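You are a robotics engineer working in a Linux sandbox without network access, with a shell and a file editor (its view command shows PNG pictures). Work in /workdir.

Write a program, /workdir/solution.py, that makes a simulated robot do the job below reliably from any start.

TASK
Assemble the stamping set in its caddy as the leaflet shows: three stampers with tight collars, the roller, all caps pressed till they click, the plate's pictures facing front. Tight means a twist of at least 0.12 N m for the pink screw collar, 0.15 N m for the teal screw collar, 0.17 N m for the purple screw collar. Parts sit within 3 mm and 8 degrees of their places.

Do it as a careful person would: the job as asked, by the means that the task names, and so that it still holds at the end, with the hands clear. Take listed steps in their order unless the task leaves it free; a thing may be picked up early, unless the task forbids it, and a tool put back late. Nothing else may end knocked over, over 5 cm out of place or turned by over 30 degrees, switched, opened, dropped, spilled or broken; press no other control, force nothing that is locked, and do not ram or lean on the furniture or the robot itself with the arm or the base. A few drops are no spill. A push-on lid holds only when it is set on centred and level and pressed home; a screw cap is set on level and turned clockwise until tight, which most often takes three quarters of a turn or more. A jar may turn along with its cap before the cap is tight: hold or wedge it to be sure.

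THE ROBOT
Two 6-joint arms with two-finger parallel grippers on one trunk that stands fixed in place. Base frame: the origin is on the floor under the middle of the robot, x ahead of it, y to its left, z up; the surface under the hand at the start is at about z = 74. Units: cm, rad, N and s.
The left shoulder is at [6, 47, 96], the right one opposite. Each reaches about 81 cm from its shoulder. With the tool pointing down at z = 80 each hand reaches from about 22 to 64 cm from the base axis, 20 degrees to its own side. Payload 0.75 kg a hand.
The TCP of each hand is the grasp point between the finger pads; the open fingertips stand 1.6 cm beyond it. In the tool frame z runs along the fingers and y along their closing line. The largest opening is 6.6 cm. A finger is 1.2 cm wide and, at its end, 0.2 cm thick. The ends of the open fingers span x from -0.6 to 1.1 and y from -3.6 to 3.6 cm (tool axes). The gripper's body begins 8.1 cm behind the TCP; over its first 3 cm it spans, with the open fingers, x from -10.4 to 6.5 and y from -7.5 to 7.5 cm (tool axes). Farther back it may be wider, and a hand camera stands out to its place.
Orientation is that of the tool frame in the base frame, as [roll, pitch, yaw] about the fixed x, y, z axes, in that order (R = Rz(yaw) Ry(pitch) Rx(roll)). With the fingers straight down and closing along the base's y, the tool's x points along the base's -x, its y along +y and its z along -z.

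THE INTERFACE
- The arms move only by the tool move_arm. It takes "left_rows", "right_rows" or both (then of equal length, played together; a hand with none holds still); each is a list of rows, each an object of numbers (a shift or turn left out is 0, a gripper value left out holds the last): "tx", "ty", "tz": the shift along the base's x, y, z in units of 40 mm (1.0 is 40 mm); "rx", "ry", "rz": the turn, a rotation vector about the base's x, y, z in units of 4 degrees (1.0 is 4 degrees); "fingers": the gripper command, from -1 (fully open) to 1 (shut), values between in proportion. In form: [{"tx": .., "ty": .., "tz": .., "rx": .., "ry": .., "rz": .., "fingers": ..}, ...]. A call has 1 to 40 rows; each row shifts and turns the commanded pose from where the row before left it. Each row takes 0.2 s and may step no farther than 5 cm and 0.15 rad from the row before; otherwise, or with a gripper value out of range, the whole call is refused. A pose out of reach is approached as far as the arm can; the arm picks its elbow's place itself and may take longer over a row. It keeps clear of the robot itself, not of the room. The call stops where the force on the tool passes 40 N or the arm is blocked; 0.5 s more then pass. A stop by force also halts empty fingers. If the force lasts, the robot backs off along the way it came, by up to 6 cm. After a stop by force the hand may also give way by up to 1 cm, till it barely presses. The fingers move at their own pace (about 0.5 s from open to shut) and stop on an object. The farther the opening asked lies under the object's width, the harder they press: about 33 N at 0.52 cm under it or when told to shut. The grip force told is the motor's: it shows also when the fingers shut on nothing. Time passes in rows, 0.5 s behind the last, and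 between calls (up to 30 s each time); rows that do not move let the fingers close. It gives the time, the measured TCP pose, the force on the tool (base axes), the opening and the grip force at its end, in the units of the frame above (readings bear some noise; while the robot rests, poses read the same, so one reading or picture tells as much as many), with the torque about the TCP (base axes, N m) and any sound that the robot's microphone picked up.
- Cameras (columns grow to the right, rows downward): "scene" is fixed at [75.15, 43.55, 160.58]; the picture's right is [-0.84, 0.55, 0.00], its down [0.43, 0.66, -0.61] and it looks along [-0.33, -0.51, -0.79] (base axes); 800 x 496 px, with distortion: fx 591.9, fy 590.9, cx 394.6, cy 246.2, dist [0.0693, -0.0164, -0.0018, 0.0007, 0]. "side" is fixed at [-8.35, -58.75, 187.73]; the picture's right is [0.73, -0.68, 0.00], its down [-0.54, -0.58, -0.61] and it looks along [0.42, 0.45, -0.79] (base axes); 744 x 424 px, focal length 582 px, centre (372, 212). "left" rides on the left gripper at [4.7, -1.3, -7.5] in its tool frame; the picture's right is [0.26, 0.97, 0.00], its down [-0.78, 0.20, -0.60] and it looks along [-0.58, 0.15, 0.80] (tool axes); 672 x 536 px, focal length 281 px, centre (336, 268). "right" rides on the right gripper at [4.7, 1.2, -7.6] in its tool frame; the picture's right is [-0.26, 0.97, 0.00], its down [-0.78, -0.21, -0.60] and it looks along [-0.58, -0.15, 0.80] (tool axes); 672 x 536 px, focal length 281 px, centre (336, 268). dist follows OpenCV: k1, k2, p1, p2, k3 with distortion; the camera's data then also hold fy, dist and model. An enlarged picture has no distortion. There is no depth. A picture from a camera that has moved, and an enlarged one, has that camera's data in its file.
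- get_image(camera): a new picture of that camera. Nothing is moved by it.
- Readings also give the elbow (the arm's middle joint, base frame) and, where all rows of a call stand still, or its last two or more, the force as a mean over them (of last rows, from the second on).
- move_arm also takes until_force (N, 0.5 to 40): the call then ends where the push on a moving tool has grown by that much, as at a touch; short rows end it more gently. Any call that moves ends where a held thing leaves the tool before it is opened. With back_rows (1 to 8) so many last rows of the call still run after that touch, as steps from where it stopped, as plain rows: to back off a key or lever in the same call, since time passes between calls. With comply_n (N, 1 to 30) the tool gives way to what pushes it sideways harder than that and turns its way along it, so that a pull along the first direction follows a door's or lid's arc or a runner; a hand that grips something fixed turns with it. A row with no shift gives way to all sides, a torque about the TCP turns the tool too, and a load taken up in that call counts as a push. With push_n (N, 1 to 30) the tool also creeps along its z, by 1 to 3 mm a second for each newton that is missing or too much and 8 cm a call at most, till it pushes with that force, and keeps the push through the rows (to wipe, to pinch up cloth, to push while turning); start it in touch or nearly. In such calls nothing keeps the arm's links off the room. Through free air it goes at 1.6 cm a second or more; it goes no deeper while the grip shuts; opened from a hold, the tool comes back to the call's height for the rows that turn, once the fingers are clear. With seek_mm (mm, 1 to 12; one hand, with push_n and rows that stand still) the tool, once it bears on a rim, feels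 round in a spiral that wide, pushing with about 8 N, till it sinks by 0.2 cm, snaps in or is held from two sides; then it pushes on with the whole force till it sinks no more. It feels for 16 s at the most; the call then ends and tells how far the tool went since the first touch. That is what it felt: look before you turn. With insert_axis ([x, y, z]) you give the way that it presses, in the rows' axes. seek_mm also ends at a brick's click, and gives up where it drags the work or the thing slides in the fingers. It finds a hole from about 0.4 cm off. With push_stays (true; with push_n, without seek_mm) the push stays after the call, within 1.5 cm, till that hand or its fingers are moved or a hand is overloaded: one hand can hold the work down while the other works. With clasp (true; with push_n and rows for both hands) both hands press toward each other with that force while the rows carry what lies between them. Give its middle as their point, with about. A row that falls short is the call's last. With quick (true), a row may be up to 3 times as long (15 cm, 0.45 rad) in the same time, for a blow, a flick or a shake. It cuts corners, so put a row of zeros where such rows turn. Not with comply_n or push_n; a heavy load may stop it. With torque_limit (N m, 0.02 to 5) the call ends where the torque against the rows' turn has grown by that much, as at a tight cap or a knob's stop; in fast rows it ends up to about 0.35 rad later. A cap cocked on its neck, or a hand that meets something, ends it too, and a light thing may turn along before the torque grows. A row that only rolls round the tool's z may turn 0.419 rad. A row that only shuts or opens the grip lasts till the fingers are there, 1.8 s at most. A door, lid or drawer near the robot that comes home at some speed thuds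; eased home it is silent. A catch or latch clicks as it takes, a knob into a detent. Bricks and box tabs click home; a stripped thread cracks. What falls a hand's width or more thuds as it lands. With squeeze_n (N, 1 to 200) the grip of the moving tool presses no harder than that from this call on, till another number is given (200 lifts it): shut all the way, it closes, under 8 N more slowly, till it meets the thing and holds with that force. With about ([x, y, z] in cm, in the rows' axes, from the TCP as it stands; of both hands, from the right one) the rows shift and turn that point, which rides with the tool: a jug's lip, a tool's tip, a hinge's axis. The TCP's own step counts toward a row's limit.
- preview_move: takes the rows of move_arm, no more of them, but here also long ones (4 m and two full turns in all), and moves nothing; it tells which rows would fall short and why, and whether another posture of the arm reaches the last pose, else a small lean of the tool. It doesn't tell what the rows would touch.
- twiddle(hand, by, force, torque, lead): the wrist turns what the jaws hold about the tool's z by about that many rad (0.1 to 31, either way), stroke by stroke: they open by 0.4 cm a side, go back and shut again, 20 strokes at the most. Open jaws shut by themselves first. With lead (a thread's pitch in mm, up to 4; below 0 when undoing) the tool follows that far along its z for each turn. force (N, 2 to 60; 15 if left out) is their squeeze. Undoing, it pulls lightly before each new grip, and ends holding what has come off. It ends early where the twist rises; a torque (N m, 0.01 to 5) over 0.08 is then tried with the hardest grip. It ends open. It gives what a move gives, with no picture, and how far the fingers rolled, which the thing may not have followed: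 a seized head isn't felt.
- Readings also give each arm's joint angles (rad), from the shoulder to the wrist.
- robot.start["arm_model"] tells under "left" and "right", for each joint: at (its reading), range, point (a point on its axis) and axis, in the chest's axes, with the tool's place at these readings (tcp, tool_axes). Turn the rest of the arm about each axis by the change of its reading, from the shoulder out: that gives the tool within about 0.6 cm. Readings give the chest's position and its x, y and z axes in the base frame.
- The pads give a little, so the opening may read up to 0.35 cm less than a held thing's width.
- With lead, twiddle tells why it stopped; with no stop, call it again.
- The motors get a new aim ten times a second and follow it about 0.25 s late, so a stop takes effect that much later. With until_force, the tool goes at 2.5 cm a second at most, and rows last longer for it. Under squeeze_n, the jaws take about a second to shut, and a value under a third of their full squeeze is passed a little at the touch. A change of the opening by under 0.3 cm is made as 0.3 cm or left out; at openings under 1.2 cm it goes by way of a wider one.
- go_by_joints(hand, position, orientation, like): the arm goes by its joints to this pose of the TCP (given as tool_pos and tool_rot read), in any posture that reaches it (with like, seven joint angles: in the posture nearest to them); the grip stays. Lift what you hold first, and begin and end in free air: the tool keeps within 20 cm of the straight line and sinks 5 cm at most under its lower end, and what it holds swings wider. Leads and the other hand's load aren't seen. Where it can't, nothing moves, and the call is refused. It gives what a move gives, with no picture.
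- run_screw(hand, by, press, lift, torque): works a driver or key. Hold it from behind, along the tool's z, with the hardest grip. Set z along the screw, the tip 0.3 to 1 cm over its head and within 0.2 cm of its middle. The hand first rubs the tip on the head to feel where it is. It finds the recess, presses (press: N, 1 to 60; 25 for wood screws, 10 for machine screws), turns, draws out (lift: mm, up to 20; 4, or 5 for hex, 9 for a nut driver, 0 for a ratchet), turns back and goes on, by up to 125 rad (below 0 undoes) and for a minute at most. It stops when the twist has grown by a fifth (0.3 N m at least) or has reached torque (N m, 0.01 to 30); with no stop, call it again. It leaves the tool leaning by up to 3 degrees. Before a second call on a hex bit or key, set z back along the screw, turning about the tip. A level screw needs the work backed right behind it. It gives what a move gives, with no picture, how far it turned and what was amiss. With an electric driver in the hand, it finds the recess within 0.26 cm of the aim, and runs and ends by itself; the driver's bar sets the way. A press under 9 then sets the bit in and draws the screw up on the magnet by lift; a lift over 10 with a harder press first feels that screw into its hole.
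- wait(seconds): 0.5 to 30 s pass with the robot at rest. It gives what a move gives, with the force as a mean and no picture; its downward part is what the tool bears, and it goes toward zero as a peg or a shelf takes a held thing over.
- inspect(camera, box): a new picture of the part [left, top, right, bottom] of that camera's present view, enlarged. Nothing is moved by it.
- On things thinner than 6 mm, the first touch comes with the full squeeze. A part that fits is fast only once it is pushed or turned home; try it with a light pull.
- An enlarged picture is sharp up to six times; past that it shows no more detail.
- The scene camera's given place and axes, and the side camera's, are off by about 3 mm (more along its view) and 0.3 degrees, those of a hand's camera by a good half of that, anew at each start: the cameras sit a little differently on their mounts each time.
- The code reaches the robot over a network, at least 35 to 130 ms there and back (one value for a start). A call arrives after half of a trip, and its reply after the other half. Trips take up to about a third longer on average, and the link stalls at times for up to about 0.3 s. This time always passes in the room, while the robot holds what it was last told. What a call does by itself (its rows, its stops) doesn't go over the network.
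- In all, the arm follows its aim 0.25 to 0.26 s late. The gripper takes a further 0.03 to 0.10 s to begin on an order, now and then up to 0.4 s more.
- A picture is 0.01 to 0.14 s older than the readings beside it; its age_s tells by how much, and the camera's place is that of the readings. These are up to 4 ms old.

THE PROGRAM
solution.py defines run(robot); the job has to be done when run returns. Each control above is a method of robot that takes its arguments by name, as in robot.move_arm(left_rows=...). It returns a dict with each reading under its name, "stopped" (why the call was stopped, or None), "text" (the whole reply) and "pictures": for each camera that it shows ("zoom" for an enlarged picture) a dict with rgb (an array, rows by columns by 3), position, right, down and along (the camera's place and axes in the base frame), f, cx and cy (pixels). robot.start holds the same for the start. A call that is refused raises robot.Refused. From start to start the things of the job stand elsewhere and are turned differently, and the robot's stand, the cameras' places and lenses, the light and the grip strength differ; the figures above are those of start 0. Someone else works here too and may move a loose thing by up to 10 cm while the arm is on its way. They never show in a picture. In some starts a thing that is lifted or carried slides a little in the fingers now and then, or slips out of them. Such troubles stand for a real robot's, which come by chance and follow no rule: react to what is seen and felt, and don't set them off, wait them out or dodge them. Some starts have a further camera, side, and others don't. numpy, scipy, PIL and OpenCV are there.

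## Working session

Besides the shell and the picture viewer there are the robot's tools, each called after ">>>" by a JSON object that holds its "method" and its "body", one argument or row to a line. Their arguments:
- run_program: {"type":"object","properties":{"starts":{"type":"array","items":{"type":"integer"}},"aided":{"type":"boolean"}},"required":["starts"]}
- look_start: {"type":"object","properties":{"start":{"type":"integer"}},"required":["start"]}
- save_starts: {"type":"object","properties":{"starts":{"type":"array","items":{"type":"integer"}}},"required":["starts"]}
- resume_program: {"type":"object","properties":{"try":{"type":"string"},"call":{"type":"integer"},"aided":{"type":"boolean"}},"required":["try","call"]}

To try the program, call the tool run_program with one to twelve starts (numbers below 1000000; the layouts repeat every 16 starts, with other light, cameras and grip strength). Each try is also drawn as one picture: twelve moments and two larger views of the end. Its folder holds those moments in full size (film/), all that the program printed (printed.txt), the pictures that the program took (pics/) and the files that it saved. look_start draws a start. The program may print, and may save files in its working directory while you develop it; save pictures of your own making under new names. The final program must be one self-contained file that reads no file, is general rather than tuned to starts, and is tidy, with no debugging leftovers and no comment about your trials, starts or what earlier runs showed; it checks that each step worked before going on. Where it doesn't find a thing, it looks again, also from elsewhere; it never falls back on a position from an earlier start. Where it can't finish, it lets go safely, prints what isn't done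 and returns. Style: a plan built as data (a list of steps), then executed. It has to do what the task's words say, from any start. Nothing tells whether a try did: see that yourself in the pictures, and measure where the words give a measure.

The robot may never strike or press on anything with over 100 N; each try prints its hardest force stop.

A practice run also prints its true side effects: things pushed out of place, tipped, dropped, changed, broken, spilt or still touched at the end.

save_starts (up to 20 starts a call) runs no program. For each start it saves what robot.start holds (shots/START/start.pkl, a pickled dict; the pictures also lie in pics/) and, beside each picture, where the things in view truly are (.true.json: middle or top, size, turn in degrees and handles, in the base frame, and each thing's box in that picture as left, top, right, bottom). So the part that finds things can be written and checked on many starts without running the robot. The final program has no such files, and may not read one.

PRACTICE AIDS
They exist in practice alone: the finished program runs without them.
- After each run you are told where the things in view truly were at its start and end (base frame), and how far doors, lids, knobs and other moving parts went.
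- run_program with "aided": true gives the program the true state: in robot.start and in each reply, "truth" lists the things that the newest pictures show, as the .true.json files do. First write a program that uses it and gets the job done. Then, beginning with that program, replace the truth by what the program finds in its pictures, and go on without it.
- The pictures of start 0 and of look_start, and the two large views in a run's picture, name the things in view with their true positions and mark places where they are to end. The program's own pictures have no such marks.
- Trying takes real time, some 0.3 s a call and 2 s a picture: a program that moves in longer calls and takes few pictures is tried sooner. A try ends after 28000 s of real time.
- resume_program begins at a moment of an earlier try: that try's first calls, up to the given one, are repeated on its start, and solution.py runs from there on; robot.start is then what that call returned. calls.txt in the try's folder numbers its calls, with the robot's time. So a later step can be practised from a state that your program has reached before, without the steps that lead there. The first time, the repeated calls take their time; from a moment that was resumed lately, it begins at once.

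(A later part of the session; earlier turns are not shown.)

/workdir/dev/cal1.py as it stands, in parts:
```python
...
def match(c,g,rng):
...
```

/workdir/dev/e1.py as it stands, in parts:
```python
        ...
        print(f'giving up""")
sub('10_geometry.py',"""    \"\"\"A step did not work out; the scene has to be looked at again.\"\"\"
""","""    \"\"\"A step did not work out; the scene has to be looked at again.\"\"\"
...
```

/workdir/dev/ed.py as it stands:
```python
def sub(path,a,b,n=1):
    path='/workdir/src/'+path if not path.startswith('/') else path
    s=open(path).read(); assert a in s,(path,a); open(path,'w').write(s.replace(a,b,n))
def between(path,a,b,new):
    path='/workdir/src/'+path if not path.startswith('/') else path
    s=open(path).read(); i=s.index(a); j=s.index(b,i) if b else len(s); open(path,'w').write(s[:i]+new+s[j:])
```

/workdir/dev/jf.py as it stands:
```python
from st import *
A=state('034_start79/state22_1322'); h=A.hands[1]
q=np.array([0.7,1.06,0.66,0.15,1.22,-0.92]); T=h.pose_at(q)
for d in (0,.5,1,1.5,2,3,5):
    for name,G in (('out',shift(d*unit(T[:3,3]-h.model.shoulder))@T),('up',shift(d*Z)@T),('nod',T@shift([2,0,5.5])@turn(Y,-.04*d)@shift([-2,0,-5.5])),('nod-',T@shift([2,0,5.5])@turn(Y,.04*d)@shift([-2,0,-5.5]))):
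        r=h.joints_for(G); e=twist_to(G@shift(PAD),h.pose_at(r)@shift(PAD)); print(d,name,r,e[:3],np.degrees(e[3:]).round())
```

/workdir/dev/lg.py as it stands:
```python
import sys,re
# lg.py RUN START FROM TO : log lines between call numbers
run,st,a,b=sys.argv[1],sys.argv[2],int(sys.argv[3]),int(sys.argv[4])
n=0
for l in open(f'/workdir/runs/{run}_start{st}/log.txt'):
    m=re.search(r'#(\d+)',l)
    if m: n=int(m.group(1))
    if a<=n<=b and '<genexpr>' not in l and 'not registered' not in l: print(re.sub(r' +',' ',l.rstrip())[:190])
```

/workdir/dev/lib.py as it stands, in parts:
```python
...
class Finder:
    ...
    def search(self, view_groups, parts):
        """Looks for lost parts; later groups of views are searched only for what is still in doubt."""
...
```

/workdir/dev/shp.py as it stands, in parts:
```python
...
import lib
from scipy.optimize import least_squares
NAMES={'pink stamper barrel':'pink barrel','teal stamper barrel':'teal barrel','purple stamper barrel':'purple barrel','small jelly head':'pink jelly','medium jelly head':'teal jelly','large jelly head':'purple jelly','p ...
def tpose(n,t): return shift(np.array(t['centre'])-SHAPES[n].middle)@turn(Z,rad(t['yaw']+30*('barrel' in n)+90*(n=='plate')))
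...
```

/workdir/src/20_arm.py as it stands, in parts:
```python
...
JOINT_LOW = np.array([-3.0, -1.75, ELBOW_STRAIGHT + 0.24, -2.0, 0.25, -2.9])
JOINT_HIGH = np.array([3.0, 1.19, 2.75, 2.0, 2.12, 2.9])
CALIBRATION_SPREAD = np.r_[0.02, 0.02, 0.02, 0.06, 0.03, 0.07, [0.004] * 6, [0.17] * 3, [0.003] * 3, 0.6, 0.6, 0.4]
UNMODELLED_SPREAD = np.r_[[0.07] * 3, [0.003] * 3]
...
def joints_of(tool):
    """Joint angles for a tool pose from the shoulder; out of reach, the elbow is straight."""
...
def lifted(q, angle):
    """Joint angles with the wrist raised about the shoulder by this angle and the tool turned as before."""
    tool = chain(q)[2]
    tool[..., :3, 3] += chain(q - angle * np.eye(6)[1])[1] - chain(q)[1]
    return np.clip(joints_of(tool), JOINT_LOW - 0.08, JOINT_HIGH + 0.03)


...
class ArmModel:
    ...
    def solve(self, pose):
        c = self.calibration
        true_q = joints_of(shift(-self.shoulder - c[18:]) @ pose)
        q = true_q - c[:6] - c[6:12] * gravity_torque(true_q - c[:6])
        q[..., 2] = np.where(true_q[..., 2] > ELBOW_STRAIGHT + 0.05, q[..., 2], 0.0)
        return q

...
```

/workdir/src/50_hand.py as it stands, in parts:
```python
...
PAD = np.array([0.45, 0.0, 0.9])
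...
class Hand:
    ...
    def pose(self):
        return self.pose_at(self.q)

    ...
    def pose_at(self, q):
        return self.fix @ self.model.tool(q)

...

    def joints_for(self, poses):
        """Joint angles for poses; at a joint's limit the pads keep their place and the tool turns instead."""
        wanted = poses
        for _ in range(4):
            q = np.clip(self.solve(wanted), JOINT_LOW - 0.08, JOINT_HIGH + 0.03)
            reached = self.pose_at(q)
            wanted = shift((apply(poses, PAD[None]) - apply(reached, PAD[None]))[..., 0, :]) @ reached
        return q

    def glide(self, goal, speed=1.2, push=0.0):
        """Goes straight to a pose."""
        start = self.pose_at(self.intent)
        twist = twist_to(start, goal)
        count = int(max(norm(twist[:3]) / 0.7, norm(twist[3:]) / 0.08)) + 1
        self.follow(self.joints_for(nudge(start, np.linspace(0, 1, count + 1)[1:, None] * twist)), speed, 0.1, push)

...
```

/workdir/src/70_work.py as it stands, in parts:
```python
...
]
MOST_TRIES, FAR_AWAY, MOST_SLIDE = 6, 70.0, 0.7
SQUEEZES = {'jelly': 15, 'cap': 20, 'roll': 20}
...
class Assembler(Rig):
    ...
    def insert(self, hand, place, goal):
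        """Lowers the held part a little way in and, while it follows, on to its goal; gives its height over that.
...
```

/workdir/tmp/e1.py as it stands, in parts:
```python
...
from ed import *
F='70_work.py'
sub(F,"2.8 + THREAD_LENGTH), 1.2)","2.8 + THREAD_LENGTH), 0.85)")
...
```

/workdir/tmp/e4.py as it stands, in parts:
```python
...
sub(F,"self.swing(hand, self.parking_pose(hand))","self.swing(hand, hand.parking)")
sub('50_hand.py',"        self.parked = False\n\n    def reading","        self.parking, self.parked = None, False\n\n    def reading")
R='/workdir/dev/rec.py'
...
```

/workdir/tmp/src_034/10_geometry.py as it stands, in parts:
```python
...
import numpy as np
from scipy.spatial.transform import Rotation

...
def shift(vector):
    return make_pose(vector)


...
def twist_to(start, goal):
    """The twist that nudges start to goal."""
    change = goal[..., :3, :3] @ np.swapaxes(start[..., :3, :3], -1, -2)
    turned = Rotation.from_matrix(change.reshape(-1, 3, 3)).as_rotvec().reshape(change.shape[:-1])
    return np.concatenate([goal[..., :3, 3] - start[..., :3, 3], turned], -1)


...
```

```bash
cd /workdir && python - <<'E'
import sys; sys.path.insert(0,'dev')
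from ed import *
between('50_hand.py',"    def joints_for(self, poses):","    def glide(",'''    def joints_for(self, pose):
        """Joint angles for a pose, or poses; at a joint's limit the pads keep their place and the tool turns instead."""
        def miss(angles):
            return twist_to(self.pose_at(angles) @ shift(PAD), pose @ shift(PAD)) * [1, 1, 1, 4, 4, 4]

        if pose.ndim > 2:
            return np.array([self.joints_for(each) for each in pose])
        exact = self.solve(pose)
        q = np.clip(exact, *JOINT_STOPS)
        return q if (q == exact).all() else least_squares(miss, q, bounds=JOINT_STOPS, ftol=1e-4, max_nfev=30).x

''')
sub('10_geometry.py',"from scipy.spatial","from scipy.optimize import least_squares\nfrom scipy.spatial")
sub('20_arm.py',"CALIBRATION_SPREAD =","JOINT_STOPS = (JOINT_LOW - 0.08, JOINT_HIGH + 0.03)\nCALIBRATION_SPREAD =")
sub('20_arm.py',"np.clip(joints_of(tool), JOINT_LOW - 0.08, JOINT_HIGH + 0.03)","np.clip(joints_of(tool), *JOINT_STOPS)")
sub('70_work.py',"MOST_TRIES, FAR_AWAY, MOST_SLIDE = 6,","MOST_TRIES, FAR_AWAY, MOST_SLIDE = 9,")
E
python build.py; cd dev; time python jf.py | tail -12; cd ..;  python dev/lg.py 034 70 1090 1160
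```

```text
2 out [ 0.7   1.22  0.36  0.14  1.34 -0.89] [-0.01 -0.01  0.  ] [ 1. -1. -0.]
2 up [ 0.7   1.04  0.63  0.15  1.27 -0.91] [0. 0. 0.] [ 0. -0. -0.]
2 nod [ 0.67  0.99  0.82  0.23  1.1  -0.99] [0. 0. 0.] [ 0. -0. -0.]
2 nod- [ 0.73  1.2   0.38  0.08  1.41 -0.86] [0. 0. 0.] [ 0. -0. -0.]
3 out [ 0.7   1.22  0.37  0.14  1.28 -0.9 ] [-0.04 -0.04  0.  ] [ 3. -3. -1.]
3 up [ 0.7   1.04  0.61  0.15  1.3  -0.91] [0. 0. 0.] [ 0. -0. -0.]
3 nod [ 0.66  0.96  0.89  0.27  1.04 -1.03] [0. 0. 0.] [ 0. -0. -0.]
3 nod- [ 0.74  1.21  0.36  0.05  1.42 -0.85] [-0.02 -0.01 -0.  ] [ 1. -1. -0.]
5 out [ 0.7   1.22  0.4   0.15  1.15 -0.9 ] [-0.1  -0.09  0.01] [ 6. -7. -1.]
5 up [ 0.7   1.03  0.55  0.14  1.35 -0.9 ] [0. 0. 0.] [ 0. -0. -0.]
5 nod [ 0.63  0.91  1.    0.37  0.95 -1.13] [0. 0. 0.] [ 0. -0. -0.]
5 nod- [ 0.76  1.21  0.36 -0.01  1.4  -0.82] [-0.05 -0.05 -0.01] [ 4. -4. -0.]
 #1094 held s0.81 sup0.69 w4.39 foot [0.95 0.05 1.9 ] err [0.1 0.02 0.12] tilt 1/2
 #1094 stray purple collar s0.84 sup0.76 moved [0.06 0.03 0.01] err [ 0.17 -0.07 0.01] tilt 1/0
 land 4 [ 0.16 -0.03 -0.15] trim [ 1. -6. 15. -1. -6. 4.]
 #1103 held s0.83 sup0.75 w4.39 foot [0.94 0.06 1.91] err [ 0.19 -0.02 0.07] tilt 0/1
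 #1103 stray purple collar s0.83 sup0.75 moved [0.04 0.04 0. ] err [ 0.15 -0.06 0. ] tilt 1/0
 #1112 held s0.86 sup0.78 w4.39 foot [0.94 0.06 1.92] err [ 0.1 -0.03 0.09] tilt 0/1
 #1112 stray purple collar s0.86 sup0.79 moved [0.06 0.03 0.01] err [ 0.17 -0.06 0.01] tilt 1/0
 #1112 insert from [-0. 0.07 1.32] [-0.1 -0.2 0.2] true [-0.1 0.1 1.23]
 #1114 INS purple cap seat 0.35 F [2. 2. 7.] | 0 d-16,19 | 45 d10,8
 #1119 measure_seated purple cap s0.85 sup0.89 moved [0.26 0.29 0.1 ] err [ 0.19 -0.09 -0.04] tilt 7/8
 => truth [51.7, -4.8, 82.4] tilt 8 yaw 132.0 off seat [0.1 0.5 0.14]
STEP 13 press purple cap #1119 t1810
 #1134 move_arm STOP stopped in row 3 (right hand): the force on the tool passed its limit at 40 N (the readings are from after the
 TROUBLE #1135 stopped in row 3 (right hand): the force on the tool passed its limit at 40 N (the readings are from after the stop); the commanded pose is now the measured one
 #1154 survey 1s caddy [53.48 -1.55 77.2 ] leaflet [71.43 -2.31]
 handle [ 70.53 -31.46 75.9 ] s0.90 az -10 err [ 0.04 -0.01 0. ] tilt 80/80
STEP 14 put teal cap #1154 t1839
 grasp left tilt 23 az -94 camz -0.4 q [-0.86 0.81 1.36 -0.42 0.79 1.1 ] h1.3 rise 2.3 1 0.9s
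 #1160 locate s0.95 [37.22 1.46 75.92] err [-0.06 0.01 0.12] tilt 0/0
 grasp left tilt 23 az -92 camz -0.4 q [-0.86 0.8 1.38 -0.42 0.78 1.08] h1.3 rise 2.3 1 0.8s
real	0m0.468s
user	0m0.585s
sys	0m0.049s
```

```bash
cd /workdir && python dev/lg.py 034 70 1300 1420 | grep -v -E "held|stray|land|grasp|locate"; grep -n -E "STOP|TROUBLE" runs/034_start*/log.txt | grep -v "start79" | cut -c1-150 | sed 's/runs.034_//'
```

```text
 #1301 pushed [51.57 8.75 83.25] left True
 #1303 measure_seated pink cap s0.90 sup0.83 moved [ 0.07 -0.03 0.01] err [ 0.07 -0.04 0.01] tilt 1/0
 => truth [51.6, 8.3, 82.1] tilt 0 yaw 4.0 off seat [0.01 0. 0. ]
STEP 13 press purple cap #1303 t2076
 #1321 move_arm STOP stopped in row 3 (right hand): the force on the tool passed its limit at 40 N (the readings are from after the
 TROUBLE #1322 stopped in row 3 (right hand): the force on the tool passed its limit at 40 N (the readings are from after the stop); the commanded pose is now the measured one
 #1341 survey 1s caddy [53.48 -1.55 77.2 ] leaflet [71.43 -2.31]
 handle [ 70.53 -31.46 75.9 ] s0.90 az -10 err [ 0.04 -0.01 0. ] tilt 80/80
STEP 13 press purple cap #1341 t2113
 #1356 move_arm STOP stopped in row 3 (right hand): the force on the tool passed its limit at 40 N (the readings are from after the
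 TROUBLE #1357 stopped in row 3 (right hand): the force on the tool passed its limit at 40 N (the readings are from after the stop); the commanded pose is now the measured one
 #1359 MOVED purple cap [51.7, -4.8, 82.4] 8 -> [51.7, -5.3, 82.5] 5
 #1376 survey 1s caddy [53.48 -1.55 77.2 ] leaflet [71.43 -2.31]
 handle [ 70.53 -31.46 75.9 ] s0.90 az -10 err [ 0.04 -0.01 0. ] tilt 80/80
STEP 13 press purple cap #1376 t2147
 #1391 move_arm heard: snap
 #1394 pushed [51.58 -4.85 83.25] right True
 #1396 measure_seated purple cap s0.97 sup0.97 moved [0.02 0.02 0.01] err [ 0.23 -0.08 0.01] tilt 0/0
 => truth [51.4, -5.2, 82.1] tilt 0 yaw 133.0 off seat [-0.2 0.1 0. ]
STEP 18 put handle #1396 t2180
 #1410 down [0.35 0.21 0.38] [ 0.28 0.98 1.04 -0.2 0.71 -2.48] F [-14.2 -4.1 2.8]
 place rest [ 41. -17.85 75.7 ] up [-0. -0.98 0.17] v9.9 right tilt 26 az -90 camz 0.4 q [ 0.75 0.75 1.47 -0.25 1.24 -0.61]
start64/log.txt:300: TROUBLE #881 the pink collar does not sit right
start64/log.txt:666: TROUBLE #1739 the plate does not go in
start66/log.txt:98: TROUBLE #311 the purple jelly has slid in the fingers
start70/log.txt:318:   #1134 move_arm STOP stopped in row 3 (right hand): the force on the tool passed its limit at 40 N (the readings are fr
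start70/log.txt:319: TROUBLE #1135 stopped in row 3 (right hand): the force on the tool passed its limit at 40 N (the readings are from after
start70/log.txt:398:   #1321 move_arm STOP stopped in row 3 (right hand): the force on the tool passed its limit at 40 N (the readings are fr
start70/log.txt:399: TROUBLE #1322 stopped in row 3 (right hand): the force on the tool passed its limit at 40 N (the readings are from after
start70/log.txt:412:   #1356 move_arm STOP stopped in row 3 (right hand): the force on the tool passed its limit at 40 N (the readings are fr
start70/log.txt:413: TROUBLE #1357 stopped in row 3 (right hand): the force on the tool passed its limit at 40 N (the readings are from after
start70/log.txt:495: TROUBLE #1525 the roll has slid in the fingers
start70/log.txt:529: TROUBLE #1579 the roll has slid in the fingers
start70/log.txt:563: TROUBLE #1633 the roll has slid in the fingers
start70/log.txt:651: TROUBLE #1816 the plate does not show in its slot
start75/log.txt:292: TROUBLE #732 the teal collar does not go in
start75/log.txt:453: TROUBLE #1347 the pink cap does not sit right
start75/log.txt:481: TROUBLE #1408 the pink cap looks different each time
start75/log.txt:510: TROUBLE #1469 the pink cap looks different each time
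start75/log.txt:571: TROUBLE #1608 the roll has slid in the fingers
start76/log.txt:81:   #250 move_arm STOP stopped in row 2 (left hand): the force on the tool passed its limit at 40 N (the readings are from 
start76/log.txt:85:   #253 move_arm STOP stopped in row 3 (left hand): the force on the tool passed its limit at 40 N (the readings are from 
start76/log.txt:86: TROUBLE #254 stopped in row 3 (left hand): the force on the tool passed its limit at 40 N (the readings are from after th
start76/log.txt:407: TROUBLE #1110 the pink collar does not go in
start76/log.txt:631: TROUBLE #1684 the pink cap does not sit right
start76/log.txt:707: TROUBLE #1841 the roll has slid in the fingers
start77/log.txt:117: TROUBLE #333 the pink jelly is not where it was
start77/log.txt:375: TROUBLE #1251 the roll has slid in the fingers
```

```bash
cd /workdir && cat > dev/cp.py <<'E'
import re,glob,sys
for d in sorted(glob.glob(f'/workdir/runs/{sys.argv[1]}_start*')):
    L=open(d+'/log.txt').read().split('STEP ')
    last={}
    for b in L[1:]:
        head=b.split('\n')[0]
        m=re.match(r'\d+ (put|press) (\w+ cap)',head)
        if not m: continue
        if m[1]=='put':
            ins=re.findall(r'INS \w+ cap seat (\S+)',b); ms=re.findall(r'measure_seated.*moved \[(.*?)\].*tilt (\S+)',b); tr=re.findall(r'off seat \[(.*?)\]',b)
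            last[m[2]]='ins %s moved %s tilt %s true %s %s'%(ins,ms and ' '.join(ms[-1][0].split()),ms and ms[-1][1],tr and ' '.join(tr[-1].split()),'snap' if 'snap' in b else '')
        else:
            sn=re.findall(r'#(\d+) move_arm.*snap',b); pu=re.findall(r'#(\d+) pushed.*(True|False)',b)
            print(d[-2:],m[2][:4],last.pop(m[2],'again'),'|','STOP' if 'STOP' in b else '',pu and (int(pu[0][0])-int(head.split('#')[1].split()[0]),pu[0][1]))
E
python dev/cp.py 034
```

```text
64 purp ins ['0.10'] moved 0.04 -0.01 0.06 tilt 0/0 true -0.1 0. 0.03  |  (13, 'True')
64 teal ins ['0.01'] moved 0.08 0.03 0.03 tilt 1/0 true 0. 0.1 0.03  |  (13, 'True')
64 pink ins ['0.11'] moved 0.01 0.15 0.08 tilt 1/0 true 0. 0.1 -0.06  |  (20, 'True')
64 end  ins ['-0.05'] moved 0.02 0.03 -0.01 tilt 0/0 true -0.1 0.1 -0.1  |  (15, 'True')
65 purp ins ['-0.01'] moved 0. 0.01 0.01 tilt 0/0 true -0.1 0.1 0.03  |  (13, 'True')
65 teal ins ['0.25'] moved 0.17 0.29 0.17 tilt 6/8 true 0.2 0.4 0.14  |  (21, 'True')
65 pink ins ['0.09'] moved 0.01 0.08 0.06 tilt 1/0 true 0. 0. -0.06  |  (19, 'True')
65 end  ins ['0.23'] moved -0.1 -0. 0. tilt 1/0 true -0.1 0.1 -0.1  |  (15, 'True')
66 purp ins ['0.13'] moved 0.06 0.01 0.04 tilt 0/0 true -0.11 0.11 0.03  |  (13, 'True')
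66 teal ins ['-0.06'] moved 0.02 0. 0.01 tilt 0/0 true -0.09 0.11 0.03  |  (17, 'True')
66 pink ins ['0.11'] moved 0.06 0.09 0.04 tilt 1/0 true 0.03 0.11 -0.06  |  (19, 'True')
66 end  ins ['0.11'] moved 0.04 0.02 -0.01 tilt 0/0 true -0.13 0.11 -0.1  |  (17, 'True')
68 purp ins ['0.12'] moved 0.07 0.05 0.02 tilt 1/0 true -0. 0.1 0.03  |  (13, 'True')
68 teal ins ['0.09'] moved 0.01 0.01 0. tilt 0/0 true 0. 0. 0.03  |  (17, 'True')
68 pink ins ['0.44', '0.34'] moved 0.07 0.05 0.06 tilt 1/0 true 0. 0. -0.06  |  (21, 'True')
68 end  ins ['-0.03'] moved -0.01 -0.02 -0.02 tilt 0/0 true -0.1 0. -0.1 snap |  []
69 purp ins ['0.08'] moved 0.01 -0.01 0.01 tilt 0/0 true 0.01 -0. 0.03  |  (17, 'True')
69 teal ins ['0.08'] moved -0.03 -0.06 0.04 tilt 1/0 true -0.01 -0. 0.03  |  (13, 'True')
69 pink ins ['0.02'] moved 0.06 0.04 0.03 tilt 1/0 true 0.08 -0. -0.06  |  (21, 'True')
69 end  ins ['-0.01'] moved -0.09 -0. 0.02 tilt 0/0 true -0.08 0.1 -0.1  |  (13, 'True')
70 purp ins ['0.35'] moved 0.26 0.29 0.1 tilt 7/8 true 0.1 0.5 0.14  | STOP []
70 teal ins ['0.02'] moved 0.04 -0.01 0.01 tilt 0/0 true -0.1 0. 0.03  |  (17, 'True')
70 pink ins ['0.04'] moved 0.07 -0.01 0. tilt 1/0 true 0.01 0. -0.06  |  (13, 'True')
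70 purp again | STOP []
70 purp again | STOP []
70 purp again |  (18, 'True')
70 end  ins ['-0.01'] moved 0.01 -0.01 0.01 tilt 0/0 true -0.21 0.1 -0.1  |  (13, 'True')
73 purp ins ['0.07'] moved -0.03 0. 0.07 tilt 0/0 true -0.09 -0.1 0.03  |  (13, 'True')
73 teal ins ['0.01'] moved 0.01 -0.01 0.02 tilt 0/0 true -0.11 -0. 0.03  |  (17, 'True')
73 pink ins ['0.03'] moved 0.02 0.03 0.04 tilt 0/0 true -0.02 -0. -0.06  |  (17, 'True')
73 end  ins ['-0.02'] moved -0.06 -0.01 -0.01 tilt 0/0 true -0.18 -0. -0.1  |  (13, 'True')
75 purp ins ['0.09'] moved 0.01 0. 0.04 tilt 0/0 true -0.09 -0. 0.03  |  (13, 'True')
75 teal ins ['0.04'] moved 0.03 0.01 -0. tilt 0/0 true -0.11 0.1 0.03  |  (15, 'True')
75 pink ins [] moved [] tilt [] true -0.12 0.1 -0.06  |  (15, 'True')
75 end  ins ['-0.02'] moved -0.02 -0.01 -0.01 tilt 0/0 true -0.08 0.1 -0.1  |  (13, 'True')
76 purp ins ['0.32'] moved 0.06 0.03 0.01 tilt 1/0 true -0.07 0.08 0.03  |  (17, 'True')
76 teal ins ['-0.02'] moved 0.06 -0.01 -0.01 tilt 1/0 true -0.02 -0.01 0.03  |  (13, 'True')
76 pink ins ['0.32'] moved -0.03 -0.01 0.03 tilt 0/0 true -0.03 0.11 -0.06  |  (17, 'True')
76 end  ins ['-0.03'] moved 0. -0. 0. tilt 0/0 true -0.1 0.07 -0.1 snap |  []
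77 purp ins ['0.01'] moved 0.03 0.01 -0.02 tilt 0/0 true 0. -0. 0.03  |  (17, 'True')
77 teal ins ['-0.02'] moved -0. -0.06 0.03 tilt 1/0 true -0.01 -0. 0.03  |  (21, 'True')
77 pink ins ['0.05'] moved 0.03 -0.01 0.04 tilt 0/0 true 0.09 -0. -0.06  |  (17, 'True')
77 end  ins ['0.04'] moved 0.01 -0.07 0.02 tilt 0/0 true 0.01 -0.1 -0.1 snap |  []
78 purp ins ['0.09'] moved 0.05 0.06 0.03 tilt 1/0 true -0.21 0.01 0.03  |  (13, 'True')
78 teal ins ['0.08'] moved 0.03 0. 0.03 tilt 0/0 true -0.09 0.01 0.03  |  (13, 'True')
78 pink ins ['0.11'] moved 0.05 0.05 0.05 tilt 1/0 true 0.04 0.01 0.03  |  (17, 'True')
78 end  ins ['0.06'] moved -0.04 -0.01 0.02 tilt 0/0 true -0.34 0.01 -0.1 snap |  []
79 purp ins ['0.01'] moved 0.04 0. 0. tilt 0/0 true -0.12 0.11 0.03  |  (17, 'True')
79 pink ins ['-0.05'] moved -0. 0.01 0.03 tilt 0/0 true 0.05 0.01 -0.06  |  (19, 'True')
79 end  ins ['0.05'] moved -0.01 0.06 0.01 tilt 0/0 true -0.05 0.11 -0.1  |  (13, 'True')
```

```bash
cd /workdir && python dev/lg.py 034 75 1290 1500 | grep -v -E "stray|land" | cut -c1-150; grep -h "measure_seated" runs/034_*/log.txt | awk '{for(i=1;i<=NF;i++) if($i=="tilt"){split($(i+1),a,"/"); if(a[1]>2||a[2]>2) print}}' | cut -c1-150
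```

```text
 #1291 move_arm heard: snap
 #1294 pushed [51.69 1.81 83.25] left True
 #1296 measure_seated teal cap s0.96 sup0.96 moved [ 0.04 -0.03 0.01] err [ 0.15 -0.03 0. ] tilt 0/0
 => truth [51.5, 1.9, 82.1] tilt 0 yaw -113.0 off seat [-0.11 -0. 0. ]
STEP 16 put pink cap #1296 t1951
 grasp right tilt 37 az 92 camz -0.6 q [ 0.13 0.46 2.24 1.2 0.72 -2.46] h1.3 rise 2.3 1 0.7s
 #1306 locate s0.96 [ 37.6 -29.47 75.81] err [0.21 0.12 0.01] tilt 0/0
 grasp right tilt 38 az 93 camz -0.6 q [ 0.14 0.47 2.21 1.17 0.74 -2.45] h1.3 rise 2.3 1 0.6s
 #1312 locate s0.96 [ 37.58 -29.45 75.79] err [ 0.19 0.14 -0.01] tilt 0/0
 #1318 held s0.94 sup0.94 w2.76 foot [ 1.22 -0.04 1.91] err [0.23 0.15 0.03] tilt 1/1
 #1320 held s0.97 sup0.98 w2.76 foot [ 1.21 -0.02 1.91] err [0.15 0.17 0.01] tilt 1/1
 place seat right tilt 37 az 56 camz -0.6 q [ 0.84 1.12 0.59 0.17 0.78 -0.19]
 #1325 held s0.92 sup0.92 w2.76 foot [ 1.22 -0.03 1.93] err [0.02 0.01 0.16] tilt 0/1
 #1332 held s0.89 sup0.92 w2.76 foot [ 1.22 -0.03 1.93] err [0.03 0.09 0.11] tilt 0/1
 #1332 insert from [ 0.01 -0.02 1.24] [-0.3 0.2 -0.3] true [-0.02 -0.11 1.14]
 #1334 INS pink cap seat 0.41 F [ 9. 10. 5.] | -30 d-3,10 | 51 d25,29
 #1339 measure_seated pink cap s0.73 sup0.75 moved [0.17 0.32 0.33] err [-0.09 -0.14 -0.02] tilt 11/24
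 #1347 inspect True [45.31 7.3 95.79]
 #1347 measure_seated pink cap s0.82 sup0.85 moved [0.4 0.37 0.33] err [ 0.09 -0.02 -0.03] tilt 13/24
 TROUBLE #1347 the pink cap does not sit right
 #1366 survey 1s caddy [53.59 -2.09 77.2 ] leaflet [69.55 -8.67]
 pink cap [52.17 8.79 82.57] s0.90 az 70 err [ 0.09 -0.02 -0.03] tilt 13/24
STEP 16 put pink cap #1366 t2035
 grasp left tilt 35 az -107 camz -0.6 q [-0.5 0.96 0.9 -0.62 1.25 1.51] h1.3 rise 2.5 1 0.8s
 #1372 locate s0.90 [52.21 8.74 82.65] err [ 0.12 -0.07 0.05] tilt 21/24
 grasp left tilt 11 az 4 camz -0.2 q [-0.73 0.96 0.77 0.16 1.31 -1.34] h1.3 rise 2.7 1 0.5s
 grasp left tilt 11 az 4 camz -0.2 q [-0.73 0.96 0.77 0.16 1.31 -1.34] h1.3 rise 2.7 1 0.6s
 #1378 locate s0.90 [52.06 8.66 82.82] err [-0.02 -0.15 0.22] tilt 6/24
 grasp left tilt 18 az 22 camz -0.3 q [-0.79 0.96 0.8 0.32 1.31 -1.42] h1.3 rise 2.4 1 1.0s
 #1384 locate s0.78 [51.68 8.07 78.65] err [-0.41 -0.74 -3.95] tilt 90/24
 grasp left tilt 15 az -99 camz 0.3 q [-0.62 1.01 0.83 -0.24 1.21 -1.99] h1.3 rise 3.1 66 16.2s
 #1391 locate s0.78 [51.53 7.93 78.65] err [-0.56 -0.88 -3.95] tilt 90/24
 grasp left tilt 15 az -96 camz 0.3 q [-0.63 1. 0.86 -0.23 1.18 -2.04] h1.3 rise 3.1 66 0.2s
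 #1395 locate s0.50 [51.49 7.93 78.65] err [-0.59 -0.89 -3.95] tilt 90/24
 grasp left tilt 30 az -121 camz -0.5 q [-0.54 1.17 0.59 -0.51 1.44 1.64] h1.3 rise 3.1 66 0.1s
 #1402 locate s0.73 [51.69 8.76 78.53] err [-0.39 -0.05 -4.07] tilt 90/24
 grasp left tilt 8 az -30 camz -0.1 q [-0.71 1. 0.84 0.05 1.2 -0.23] h0.9 rise 3.1 66 0.1s
 #1408 locate s0.74 [51.56 8.32 78.66] err [-0.53 -0.49 -3.94] tilt 90/24
 TROUBLE #1408 the pink cap looks different each time
 #1427 survey 1s caddy [53.59 -2.09 77.2 ] leaflet [69.55 -8.67]
 pink cap [51.77 8.4 82.24] s0.90 az 69 err [-0.31 -0.42 -0.36] tilt 2/24
STEP 16 put pink cap #1427 t2125
 grasp left tilt 24 az -105 camz -0.4 q [-0.57 0.96 0.83 -0.4 1.27 1.34] h1.3 rise 2.3 1 0.7s
 #1433 locate s0.90 [52.21 8.56 82.44] err [ 0.13 -0.25 -0.16] tilt 13/24
 grasp left tilt 12 az -7 camz -0.2 q [-0.73 0.94 0.83 0.14 1.24 -1.07] h1.3 rise 2.5 1 0.5s
 grasp left tilt 12 az -7 camz -0.2 q [-0.73 0.94 0.83 0.14 1.24 -1.07] h1.3 rise 2.5 1 0.5s
 #1439 locate s0.90 [52.08 8.71 82.69] err [-0.01 -0.1 0.09] tilt 6/24
 grasp left tilt 13 az -6 camz -0.2 q [-0.74 0.9 0.9 0.17 1.19 -1.09] h1.3 rise 2.4 1 0.7s
 #1445 locate s0.78 [51.66 8.03 78.65] err [-0.43 -0.78 -3.95] tilt 90/24
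 grasp left tilt 30 az -119 camz 0.5 q [-0.53 1.15 0.65 -0.52 1.39 -1.52] h1.3 rise 3.1 66 15.1s
 #1452 locate s0.67 [51.18 7.68 78.16] err [-0.91 -1.13 -4.44] tilt 0/24
 grasp left tilt 30 az -120 camz -0.5 q [-0.55 1.14 0.65 -0.51 1.4 1.62] h1.3 rise 2.3 66 0.2s
 #1458 locate s0.68 [51.56 8.91 78.63] err [-0.53 0.1 -3.97] tilt 90/24
 grasp left tilt 8 az -29 camz -0.1 q [-0.71 1. 0.84 0.05 1.21 -0.23] h0.9 rise 3.1 66 0.1s
 #1464 locate s0.73 [51.63 8.42 78.63] err [-0.46 -0.39 -3.97] tilt 90/24
 grasp left tilt 30 az -36 camz -0.5 q [-0.72 0.75 1.42 0.12 0.48 -0.19] h1.3 rise 3.1 66 0.1s
 #1466 MOVED pink cap [52.0, 8.9, 82.6] 24 -> [51.5, 8.4, 82.2] 0
 #1468 locate s0.73 [51.3 8.45 78.67] err [-0.28 0.14 -3.53] tilt 90/0
 TROUBLE #1469 the pink cap looks different each time
 #1488 survey 1s caddy [53.59 -2.09 77.2 ] leaflet [69.55 -8.67]
STEP 16 put pink cap #1488 t2217
 grasp left tilt 23 az -15 camz -0.4 q [-0.77 0.78 1.17 0.28 0.88 -0.68] h1.3 rise 2.3 1 0.6s
 #1494 locate s0.96 [51.75 8.22 82.26] err [ 0.17 -0.1 0.06] tilt 0/0
 grasp left tilt 22 az -15 camz -0.4 q [-0.76 0.79 1.15 0.26 0.9 -0.66] h1.3 rise 2.3 1 0.6s
 #1498 locate s0.96 [51.76 8.22 82.24] err [ 0.17 -0.09 0.04] tilt 0/0
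 => truth [51.5, 8.4, 82.2] tilt 0 yaw -172.0 off seat [-0.12 0.1 -0.06]
STEP 17 press pink cap #1498 t2233
  #873 measure_seated pink collar s0.69 sup0.66 moved [0.61 0.26 0.56]  err [-0.07  0.08  0.11] tilt 3/8
  #881 measure_seated pink collar s0.68 sup0.70 moved [0.52 0.18 0.56]  err [-0.2   0.    0.11] tilt 2/8
  #1830 measure_seated plate s0.57 sup0.57 moved [-0.04  0.08  0.01]  err [0.06 0.1  0.01] tilt 2/4
  #1038 measure_seated teal cap s0.83 sup0.88 moved [0.17 0.29 0.17]  err [ 0.01 -0.02  0.03] tilt 6/8
  #1452 measure_seated plate s0.88 sup0.88 moved [0.08 0.11 0.04]  err [ 0.23 -0.    0.04] tilt 3/3
  #967 measure_seated pink collar s0.75 sup0.79 moved [0.02 0.01 0.21]  err [-0.08 -0.02  0.16] tilt 7/0
  #1548 measure_seated plate s0.72 sup0.72 moved [0.03 0.13 0.07]  err [0.06 0.11 0.06] tilt 3/4
  #906 measure_seated pink collar s0.76 sup0.79 moved [0.04 0.02 0.24]  err [-0.07 -0.01  0.18] tilt 8/0
  #1119 measure_seated purple cap s0.85 sup0.89 moved [0.26 0.29 0.1 ]  err [ 0.19 -0.09 -0.04] tilt 7/8
  #1280 measure_seated pink cap s0.80 sup0.80 moved [-0.02 -0.26  0.33]  err [-0.13 -0.29  0.39] tilt 7/0
  #1816 measure_seated plate s0.00 sup0.00 moved [-0.04  0.02  0.01]  err [ 1.73 -0.37 -0.59] tilt 1/41
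  #1841 measure_seated plate s0.78 sup0.86 moved [ 1.27 -0.02  0.27]  err [ 1.07 -0.23 -1.1 ] tilt 42/41
  #1339 measure_seated pink cap s0.73 sup0.75 moved [0.17 0.32 0.33]  err [-0.09 -0.14 -0.02] tilt 11/24
  #1347 measure_seated pink cap s0.82 sup0.85 moved [0.4  0.37 0.33]  err [ 0.09 -0.02 -0.03] tilt 13/24
  #1766 measure_seated plate s0.81 sup0.89 moved [ 1.49 -0.81  0.25]  err [ 1.35 -0.13 -1.03] tilt 39/31
  #1289 measure_seated pink collar s0.74 sup0.76 moved [0.02 0.07 0.13]  err [-0.05 -0.12  0.07] tilt 9/0
  #1676 measure_seated pink cap s0.68 sup0.59 moved [-0.08  0.06  0.41]  err [-0.35 -0.31  0.28] tilt 2/11
  #1684 measure_seated pink cap s0.85 sup0.90 moved [0.2  0.21 0.27]  err [-0.04 -0.05  0.12] tilt 9/11
  #1394 measure_seated plate s0.85 sup0.85 moved [ 0.17 -0.02  0.04]  err [0.08 0.09 0.04] tilt 2/3
```

```bash
cd /workdir && cat > dev/eb.py <<'E'
import re,glob,sys,collections,numpy as np
R=collections.defaultdict(list); lim={'jelly':.5,'collar':.65,'cap':.42,'roll':1.,'barrel':.3,'handle':.3}
for run in sys.argv[1:]:
  for d in sorted(glob.glob(f'/workdir/runs/{run}_start*')):
    for b in open(d+'/log.txt').read().split('STEP ')[1:]:
        head=b.split('\n')[0]
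        if ' put ' not in head or 'plate' in head: continue
        kind=head.split('#')[0].split()[-1]
        for c in b.split('  place ')[1:]:
            if not c.startswith('seat'): continue
            q=[float(x) for x in re.search(r'q \[(.*?)\]',c)[1].split()]; tilt=int(re.search(r'tilt (\d+)',c)[1])
            m=re.search(r'INS .* seat (\S+)',c)
            if not m: continue
            t=re.search(r'measure_seated.*tilt \d+/(\d+)',c)
            bad=float(m[1])>=lim[kind] or bool(t and int(t[1])>4)
            R[kind].append((q[2],tilt,bad,d[-2:],head.split()[2],c.split()[1]))
edges=[0,.55,.65,.75,.85,1.0,1.2,3]
for k,v in R.items():
    print('%-7s'%k,' '.join('%.2f:%2d/%2d'%(b,sum(x[2] for x in v if a<=x[0]<b),sum(1 for x in v if a<=x[0]<b)) for a,b in zip(edges,edges[1:])), '| tilt>45: %d/%d'%(sum(x[2] for x in v if x[1]>45),sum(1 for x in v if x[1]>45)))
print(collections.Counter((x[4],x[5],k) for k,v in R.items() for x in v if x[0]<.8))
for k,v in R.items(): print(k,[(x[3],x[4][:2],x[5][0],x[0],x[1]) for x in v if x[2]])
E
python dev/eb.py 034 027
```

```text
barrel  0.55: 0/ 0 0.65: 0/ 0 0.75: 0/ 2 0.85:11/19 1.00:17/35 1.20:12/33 3.00: 4/27 | tilt>45: 14/22
jelly   0.55: 0/ 0 0.65: 0/ 1 0.75: 1/ 3 0.85: 0/19 1.00: 3/29 1.20: 2/10 3.00: 0/13 | tilt>45: 2/8
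collar  0.55: 0/ 0 0.65: 2/ 3 0.75:12/27 0.85: 7/22 1.00:15/38 1.20: 4/12 3.00: 2/ 7 | tilt>45: 2/3
cap     0.55: 1/ 3 0.65: 6/ 9 0.75: 0/ 3 0.85: 1/20 1.00: 2/21 1.20: 0/16 3.00: 0/25 | tilt>45: 0/0
handle  0.55: 0/ 0 0.65: 0/ 0 0.75: 0/ 0 0.85: 0/ 0 1.00: 0/ 1 1.20: 1/ 4 3.00: 1/17 | tilt>45: 0/0
roll    0.55: 0/ 0 0.65: 0/ 0 0.75: 0/ 0 0.85: 0/ 0 1.00: 0/ 0 1.20: 0/ 9 3.00: 1/12 | tilt>45: 0/0
Counter({('pink', 'right', 'collar'): 31, ('pink', 'right', 'cap'): 19, ('purple', 'left', 'barrel'): 12, ('purple', 'left', 'jelly'): 10, ('purple', 'right', 'collar'): 8, ('teal', 'right', 'collar'): 4, ('teal', 'left', 'cap'): 4, ('teal', 'left', 'barrel'): 1, ('purple', 'left', 'cap'): 1})
barrel [('64', 'te', 'l', 0.95, 51), ('64', 'te', 'l', 0.93, 51), ('64', 'te', 'l', 0.93, 52), ('64', 'te', 'l', 0.9, 52), ('64', 'te', 'l', 0.87, 51), ('64', 'pu', 'l', 0.9, 38), ('66', 'pu', 'l', 0.86, 39), ('68', 'pu', 'l', 0.91, 37), ('68', 'pu', 'l', 0.91, 38), ('69', 'te', 'l', 1.34, 37), ('70', 'pi', 'l', 1.38, 40), ('73', 'pu', 'l', 0.76, 37), ('73', 'te', 'l', 0.78, 21), ('73', 'te', 'l', 1.01, 30), ('73', 'te', 'l', 1.0, 30), ('73', 'te', 'l', 1.0, 31), ('73', 'te', 'l', 1.01, 32), ('75', 'pu', 'l', 0.79, 36), ('75', 'pu', 'l', 0.87, 39), ('76', 'pi', 'l', 0.98, 29), ('77', 'pu', 'l', 0.81, 38), ('48', 'te', 'l', 0.84, 44), ('48', 'te', 'l', 0.84, 43), ('49', 'te', 'l', 1.21, 23), ('50', 'pi', 'l', 1.38, 37), ('51', 'pu', 'l', 0.79, 46), ('51', 'pi', 'l', 1.06, 23), ('52', 'te', 'r', 0.99, 39), ('54', 'pu', 'l', 0.75, 37), ('56', 'pu', 'l', 0.81, 38), ('56', 'pu', 'l', 0.86, 41), ('56', 'pu', 'l', 0.93, 43), ('56', 'pu', 'l', 0.99, 46), ('56', 'pu', 'l', 1.0, 47), ('56', 'pi', 'r', 0.87, 23), ('57', 'pu', 'l', 0.78, 37), ('57', 'pu', 'l', 1.06, 48), ('57', 'pu', 'l', 1.05, 46), ('57',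 'pu', 'l', 1.04, 46), ('57', 'pu', 'l', 1.04, 46), ('57', 'pu', 'l', 1.08, 48), ('57', 'pu', 'l', 1.11, 49), ('57', 'pu', 'l', 0.76, 37), ('57', 'pu', 'l', 0.85, 40)]
jelly [('68', 'pu', 'l', 0.72, 31), ('75', 'te', 'l', 0.85, 22), ('79', 'te', 'l', 1.09, 53), ('79', 'te', 'l', 1.09, 53), ('51', 'te', 'l', 0.86, 30), ('56', 'pi', 'l', 0.9, 22)]
collar [('64', 'te', 'r', 0.78, 31), ('64', 'pi', 'r', 0.76, 45), ('64', 'pi', 'r', 0.77, 46), ('64', 'pi', 'r', 0.65, 46), ('64', 'pi', 'l', 1.25, 22), ('65', 'pu', 'r', 0.93, 7), ('65', 'pi', 'r', 0.9, 38), ('68', 'pi', 'r', 0.66, 38), ('68', 'pi', 'r', 0.67, 38), ('68', 'pi', 'r', 0.67, 38), ('69', 'pu', 'r', 1.08, 7), ('69', 'pu', 'r', 1.13, 7), ('69', 'pu', 'r', 1.16, 7), ('70', 'pi', 'r', 0.72, 38), ('73', 'te', 'r', 0.93, 14), ('73', 'pi', 'r', 0.79, 22), ('75', 'te', 'r', 0.87, 30), ('75', 'te', 'r', 0.86, 29), ('75', 'te', 'r', 0.85, 29), ('75', 'te', 'r', 0.85, 29), ('75', 'te', 'r', 0.86, 29), ('75', 'te', 'r', 0.84, 29), ('75', 'te', 'r', 0.86, 29), ('76', 'te', 'r', 0.84, 29), ('76', 'pi', 'r', 0.67, 38), ('76', 'pi', 'r', 0.71, 39), ('76', 'pi', 'r', 0.72, 40), ('76', 'pi', 'r', 0.63, 37), ('76', 'pi', 'r', 0.63, 37), ('76', 'pi', 'r', 0.74, 40), ('76', 'pi', 'r', 0.76, 41), ('76', 'pi', 'r', 0.73, 41), ('76', 'pi', 'r', 0.73, 39), ('76', 'pi', 'r', 0.71, 39), ('49', 'pu', 'r', 0.93, 7), ('51', 'pi', 'r', 1.04, 38), ('53', 'te', 'r', 0.9, 14), ('53', 'te', 'r', 0.88, 13), ('53', 'te', 'r', 0.89, 14), ('53', 'te', 'r', 0.88, 14), ('55', 'te', 'r', 0.94, 2), ('63', 'pu', 'r', 1.22, 7)]
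cap [('65', 'te', 'r', 0.88, 22), ('68', 'pi', 'r', 0.62, 38), ('70', 'pu', 'r', 0.83, 23), ('75', 'pi', 'r', 0.59, 37), ('76', 'pi', 'r', 0.61, 37), ('48', 'te', 'l', 0.89, 21), ('54', 'pi', 'r', 0.63, 38), ('54', 'pi', 'r', 0.55, 35), ('54', 'pi', 'r', 0.5, 34), ('54', 'pi', 'r', 0.61, 37)]
handle [('70', 'ha', 'r', 1.47, 31), ('51', 'ha', 'r', 1.13, 23)]
roll [('66', 'ro', 'r', 1.27, 23)]
```

```bash
cd /workdir && python dev/lg.py 034 76 222 256 | cut -c1-170;  python dev/lg.py 034 75 600 830 | grep -E "insert|INS|place|TROUB|MOVED|STEP|grasp|held" | cut -c1-170 | head -70
```

```text
 #225 held s0.92 sup0.91 w2.50 foot [2.67 0.01 4.66] err [-0.03 0.02 0.22] tilt 1/1 dyaw 0
 #234 held s0.88 sup0.83 w2.48 foot [2.69 0.04 4.64] err [ 0.05 -0.03 0.16] tilt 1/0 dyaw 6
 #243 held s0.86 sup0.81 w2.48 foot [2.68 0.04 4.65] err [0.01 0.04 0.21] tilt 0/1 dyaw 5
 #243 insert from [-0.07 0.03 2.01] [-0.2 -0.1 -0.6] true [-0.09 0. 1.8 ]
 #245 INS pink barrel seat 0.94 F [-2. 1. 9.] | 21 d2,2 | 69 d-2,-18
 #247 MOVED teal barrel [51.6, 1.9, 78.2] 0 -> [51.3, 1.8, 78.6] 1
 #248 held s0.87 sup0.83 w2.48 foot [2.74 0.05 4.61] err [ 0.01 -0.01 0.18] tilt 2/2 dyaw 5
 place seat left tilt 32 az -101 camz -0.5 q [-0.55 0.92 1.04 -0.58 1.05 1.43]
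 #250 move_arm STOP stopped in row 2 (left hand): the force on the tool passed its limit at 40 N (the readings are from after the
 place rest [65.22 19.91 74.13] up [ 0.01 -0. 1. ] v100.0 left tilt 31 az 2 camz -0.5 q [-0.53 0.99 0.96 0.43 0.75 -0.85]
 #253 MOVED teal barrel [50.5, 2.0, 78.6] 1 -> [50.0, 2.3, 78.5] 1
 #253 MOVED purple barrel [50.9, -5.1, 78.4] 1 -> [50.5, -4.8, 78.3] 1
 #253 move_arm STOP stopped in row 3 (left hand): the force on the tool passed its limit at 40 N (the readings are from after the
 TROUBLE #254 stopped in row 3 (left hand): the force on the tool passed its limit at 40 N (the readings are from after the stop); the commanded pose is now the measured 
 #603 held s0.91 sup0.89 w3.91 foot [ 0.96 -0.02 1.69] err [-0.08 0.1 -0.07] tilt 1/0
 #605 held s0.90 sup0.90 w3.91 foot [ 0.95 -0.01 1.69] err [-0.12 0.05 -0.05] tilt 0/0
 place seat right tilt 30 az 62 camz -0.5 q [ 0.75 0.97 0.87 0.28 0.8 -0.47]
 #610 held s0.90 sup0.89 w3.91 foot [ 0.95 -0.01 1.7 ] err [-0.02 0.01 0.12] tilt 1/1
 #619 held s0.89 sup0.90 w3.91 foot [ 0.95 -0.01 1.71] err [0.05 0.08 0.1 ] tilt 0/1
 #624 held s0.88 sup0.89 w3.91 foot [ 0.94 -0.01 1.71] err [0.05 0.09 0.11] tilt 0/1
 #624 insert from [-0.05 -0.01 1.36] [-0.1 -0. -0.2] true [-0.11 -0.1 1.25]
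 #625 INS teal collar seat 0.78 F [0. 1. 5.] | 48 d20,10 tw22
 #628 held s0.86 sup0.87 w3.91 foot [ 0.94 -0.02 1.71] err [0.04 0.08 0.08] tilt 1/1
 place seat right tilt 29 az 63 camz -0.5 q [ 0.75 0.98 0.86 0.28 0.82 -0.47]
 #633 held s0.87 sup0.85 w3.91 foot [ 0.94 -0.02 1.7 ] err [-0.01 0.08 0.08] tilt 1/0
 #642 held s0.89 sup0.91 w3.91 foot [ 0.94 -0.02 1.71] err [0.04 0.06 0.12] tilt 0/1
 #642 insert from [-0.01 -0.06 1.07] [ 0.3 -0. -0. ] true [-0.05 -0.12 0.95]
 #643 INS teal collar seat 0.82 F [-10. -11. 4.] | 52 d11,14 tw22
 #646 held s0.86 sup0.88 w3.91 foot [ 0.94 -0.03 1.71] err [ 0.01 -0. 0.08] tilt 1/0
 place seat right tilt 29 az 63 camz -0.5 q [ 0.75 0.98 0.85 0.28 0.83 -0.47]
 #651 held s0.86 sup0.89 w3.91 foot [ 0.94 -0.02 1.71] err [-0.01 0.06 0.12] tilt 0/1
 #654 held s0.88 sup0.90 w3.91 foot [ 0.94 -0.02 1.71] err [0.06 0.04 0.08] tilt 1/1
 #654 insert from [-0.03 0.04 1.23] [ 0.6 -0.1 0. ] true [-0.09 -0.02 1.15]
 #655 INS teal collar seat 0.81 F [-11. -13. 5.] | 51 d16,13 tw22
 #658 held s0.86 sup0.88 w3.91 foot [ 0.94 -0.03 1.7 ] err [0.09 0.02 0.12] tilt 0/1
 place seat right tilt 29 az 63 camz -0.5 q [ 0.75 0.98 0.85 0.28 0.83 -0.47]
 #663 held s0.86 sup0.88 w3.91 foot [ 0.95 -0.02 1.7 ] err [0.03 0.02 0.08] tilt 0/1
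 #670 held s0.90 sup0.93 w3.91 foot [ 0.95 -0.02 1.7 ] err [-0.01 0.08 0.06] tilt 0/0
 #670 insert from [-0. 0. 1.41] [ 0.3 -0.2 0.1] true [ 0.01 -0.08 1.35]
 #671 INS teal collar seat 0.81 F [-10. -11. 4.] | 51 d23,8 tw22
 #674 held s0.85 sup0.87 w3.91 foot [ 0.95 -0.03 1.7 ] err [0.02 0.06 0.09] tilt 1/0
 place seat right tilt 29 az 63 camz -0.5 q [ 0.75 0.98 0.86 0.28 0.82 -0.47]
 #679 held s0.87 sup0.90 w3.91 foot [ 0.95 -0.02 1.7 ] err [0.03 0.05 0.06] tilt 0/1
 #688 held s0.88 sup0.90 w3.91 foot [ 0.95 -0.02 1.7 ] err [0.03 0.1 0.08] tilt 0/1
 #688 insert from [ 0.01 -0.01 1.23] [0.3 0.1 0.1] true [-0.02 -0.12 1.15]
 #689 INS teal collar seat 0.75 F [-3. -4. 4.] | 45 d2,24 tw22
 #692 held s0.86 sup0.89 w3.91 foot [ 0.95 -0.04 1.69] err [0.08 0.04 0.13] tilt 0/1
 place seat right tilt 29 az 63 camz -0.5 q [ 0.75 0.98 0.84 0.28 0.83 -0.47]
 #697 held s0.89 sup0.89 w3.91 foot [ 0.96 -0.02 1.69] err [0.02 0.02 0.16] tilt 0/0
 #706 held s0.89 sup0.91 w3.91 foot [ 0.96 -0.02 1.69] err [-0.02 0.03 0.06] tilt 0/0
 #706 insert from [0. 0.01 1.21] [ 0.3 0. -0.2] true [ 0.02 -0.02 1.15]
 #707 INS teal collar seat 0.84 F [-6. -6. 4.] | 54 d12,18 tw22
 #710 held s0.88 sup0.91 w3.91 foot [ 0.97 -0.03 1.69] err [0.04 0.02 0.08] tilt 0/0
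 place seat right tilt 29 az 63 camz -0.5 q [ 0.75 0.98 0.86 0.28 0.82 -0.47]
 #715 held s0.88 sup0.88 w3.91 foot [ 0.97 -0.02 1.68] err [-0.01 0.02 0.13] tilt 0/0
 #718 held s0.89 sup0.90 w3.91 foot [ 0.97 -0.02 1.68] err [0.04 0.09 0.12] tilt 0/0
 #718 insert from [-0.04 -0.03 1.17] [ 0.4 0.1 -0.2] true [-0.07 -0.13 1.05]
 #719 INS teal collar seat 0.86 F [-10. -13. 6.] | 56 d20,4 tw22
 #722 held s0.86 sup0.88 w3.91 foot [ 0.97 -0.03 1.68] err [ 0.02 -0.03 0.12] tilt 0/0
 place NONE
 #728 held s0.91 sup0.91 w3.91 foot [ 0.98 -0.02 1.67] err [-0.01 0.05 -0. ] tilt 0/0
 #731 held s0.91 sup0.91 w3.91 foot [ 1. -0.03 1.65] err [-0.06 0.14 0.03] tilt 0/0
 #731 insert from [0.06 0.16 0.57] [ 0.2 0.1 -0.2] true [0.13 0.02 0.54]
 #732 INS teal collar rest 0.04 F [-2. -2. 4.] | 14 d18,21
 TROUBLE #732 the teal collar does not go in
STEP 10 put pink collar #753 t1112
 grasp right tilt 38 az -29 camz -0.6 q [ 0.63 0.92 1.23 -0.75 0.86 1.63] h1.1 rise 2.1 1 0.3s
 grasp right tilt 38 az -31 camz -0.6 q [ 0.63 0.93 1.21 -0.74 0.89 1.64] h1.1 rise 2.1 1 0.4s
 #771 held s0.89 sup0.80 w3.15 foot [ 0.92 -0.02 1.6 ] err [-0.09 -0.01 0.04] tilt 1/0
 #773 held s0.94 sup0.91 w3.15 foot [ 0.92 -0.01 1.6 ] err [-0.08 0.05 0.04] tilt 1/1
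 place seat right tilt 38 az 58 camz -0.6 q [ 0.83 1.11 0.66 0.21 0.72 -0.28]
 #778 held s0.91 sup0.84 w3.15 foot [ 0.93 -0.01 1.6 ] err [-0.02 -0.03 0.22] tilt 0/1
 #783 held s0.89 sup0.84 w3.15 foot [ 0.93 -0.01 1.59] err [-0.02 -0.01 0.22] tilt 0/1
 #783 insert from [ 0.06 -0.01 1.37] [0. 0. 0.2] true [0.08 0.01 1.15]
 #785 INS pink collar seat 0.27 F [-13. -16. 3.] | -4 d-4,-2 tw10 | 37 d5,7 tw7
STEP 11 tighten pink collar #791 t1172
```

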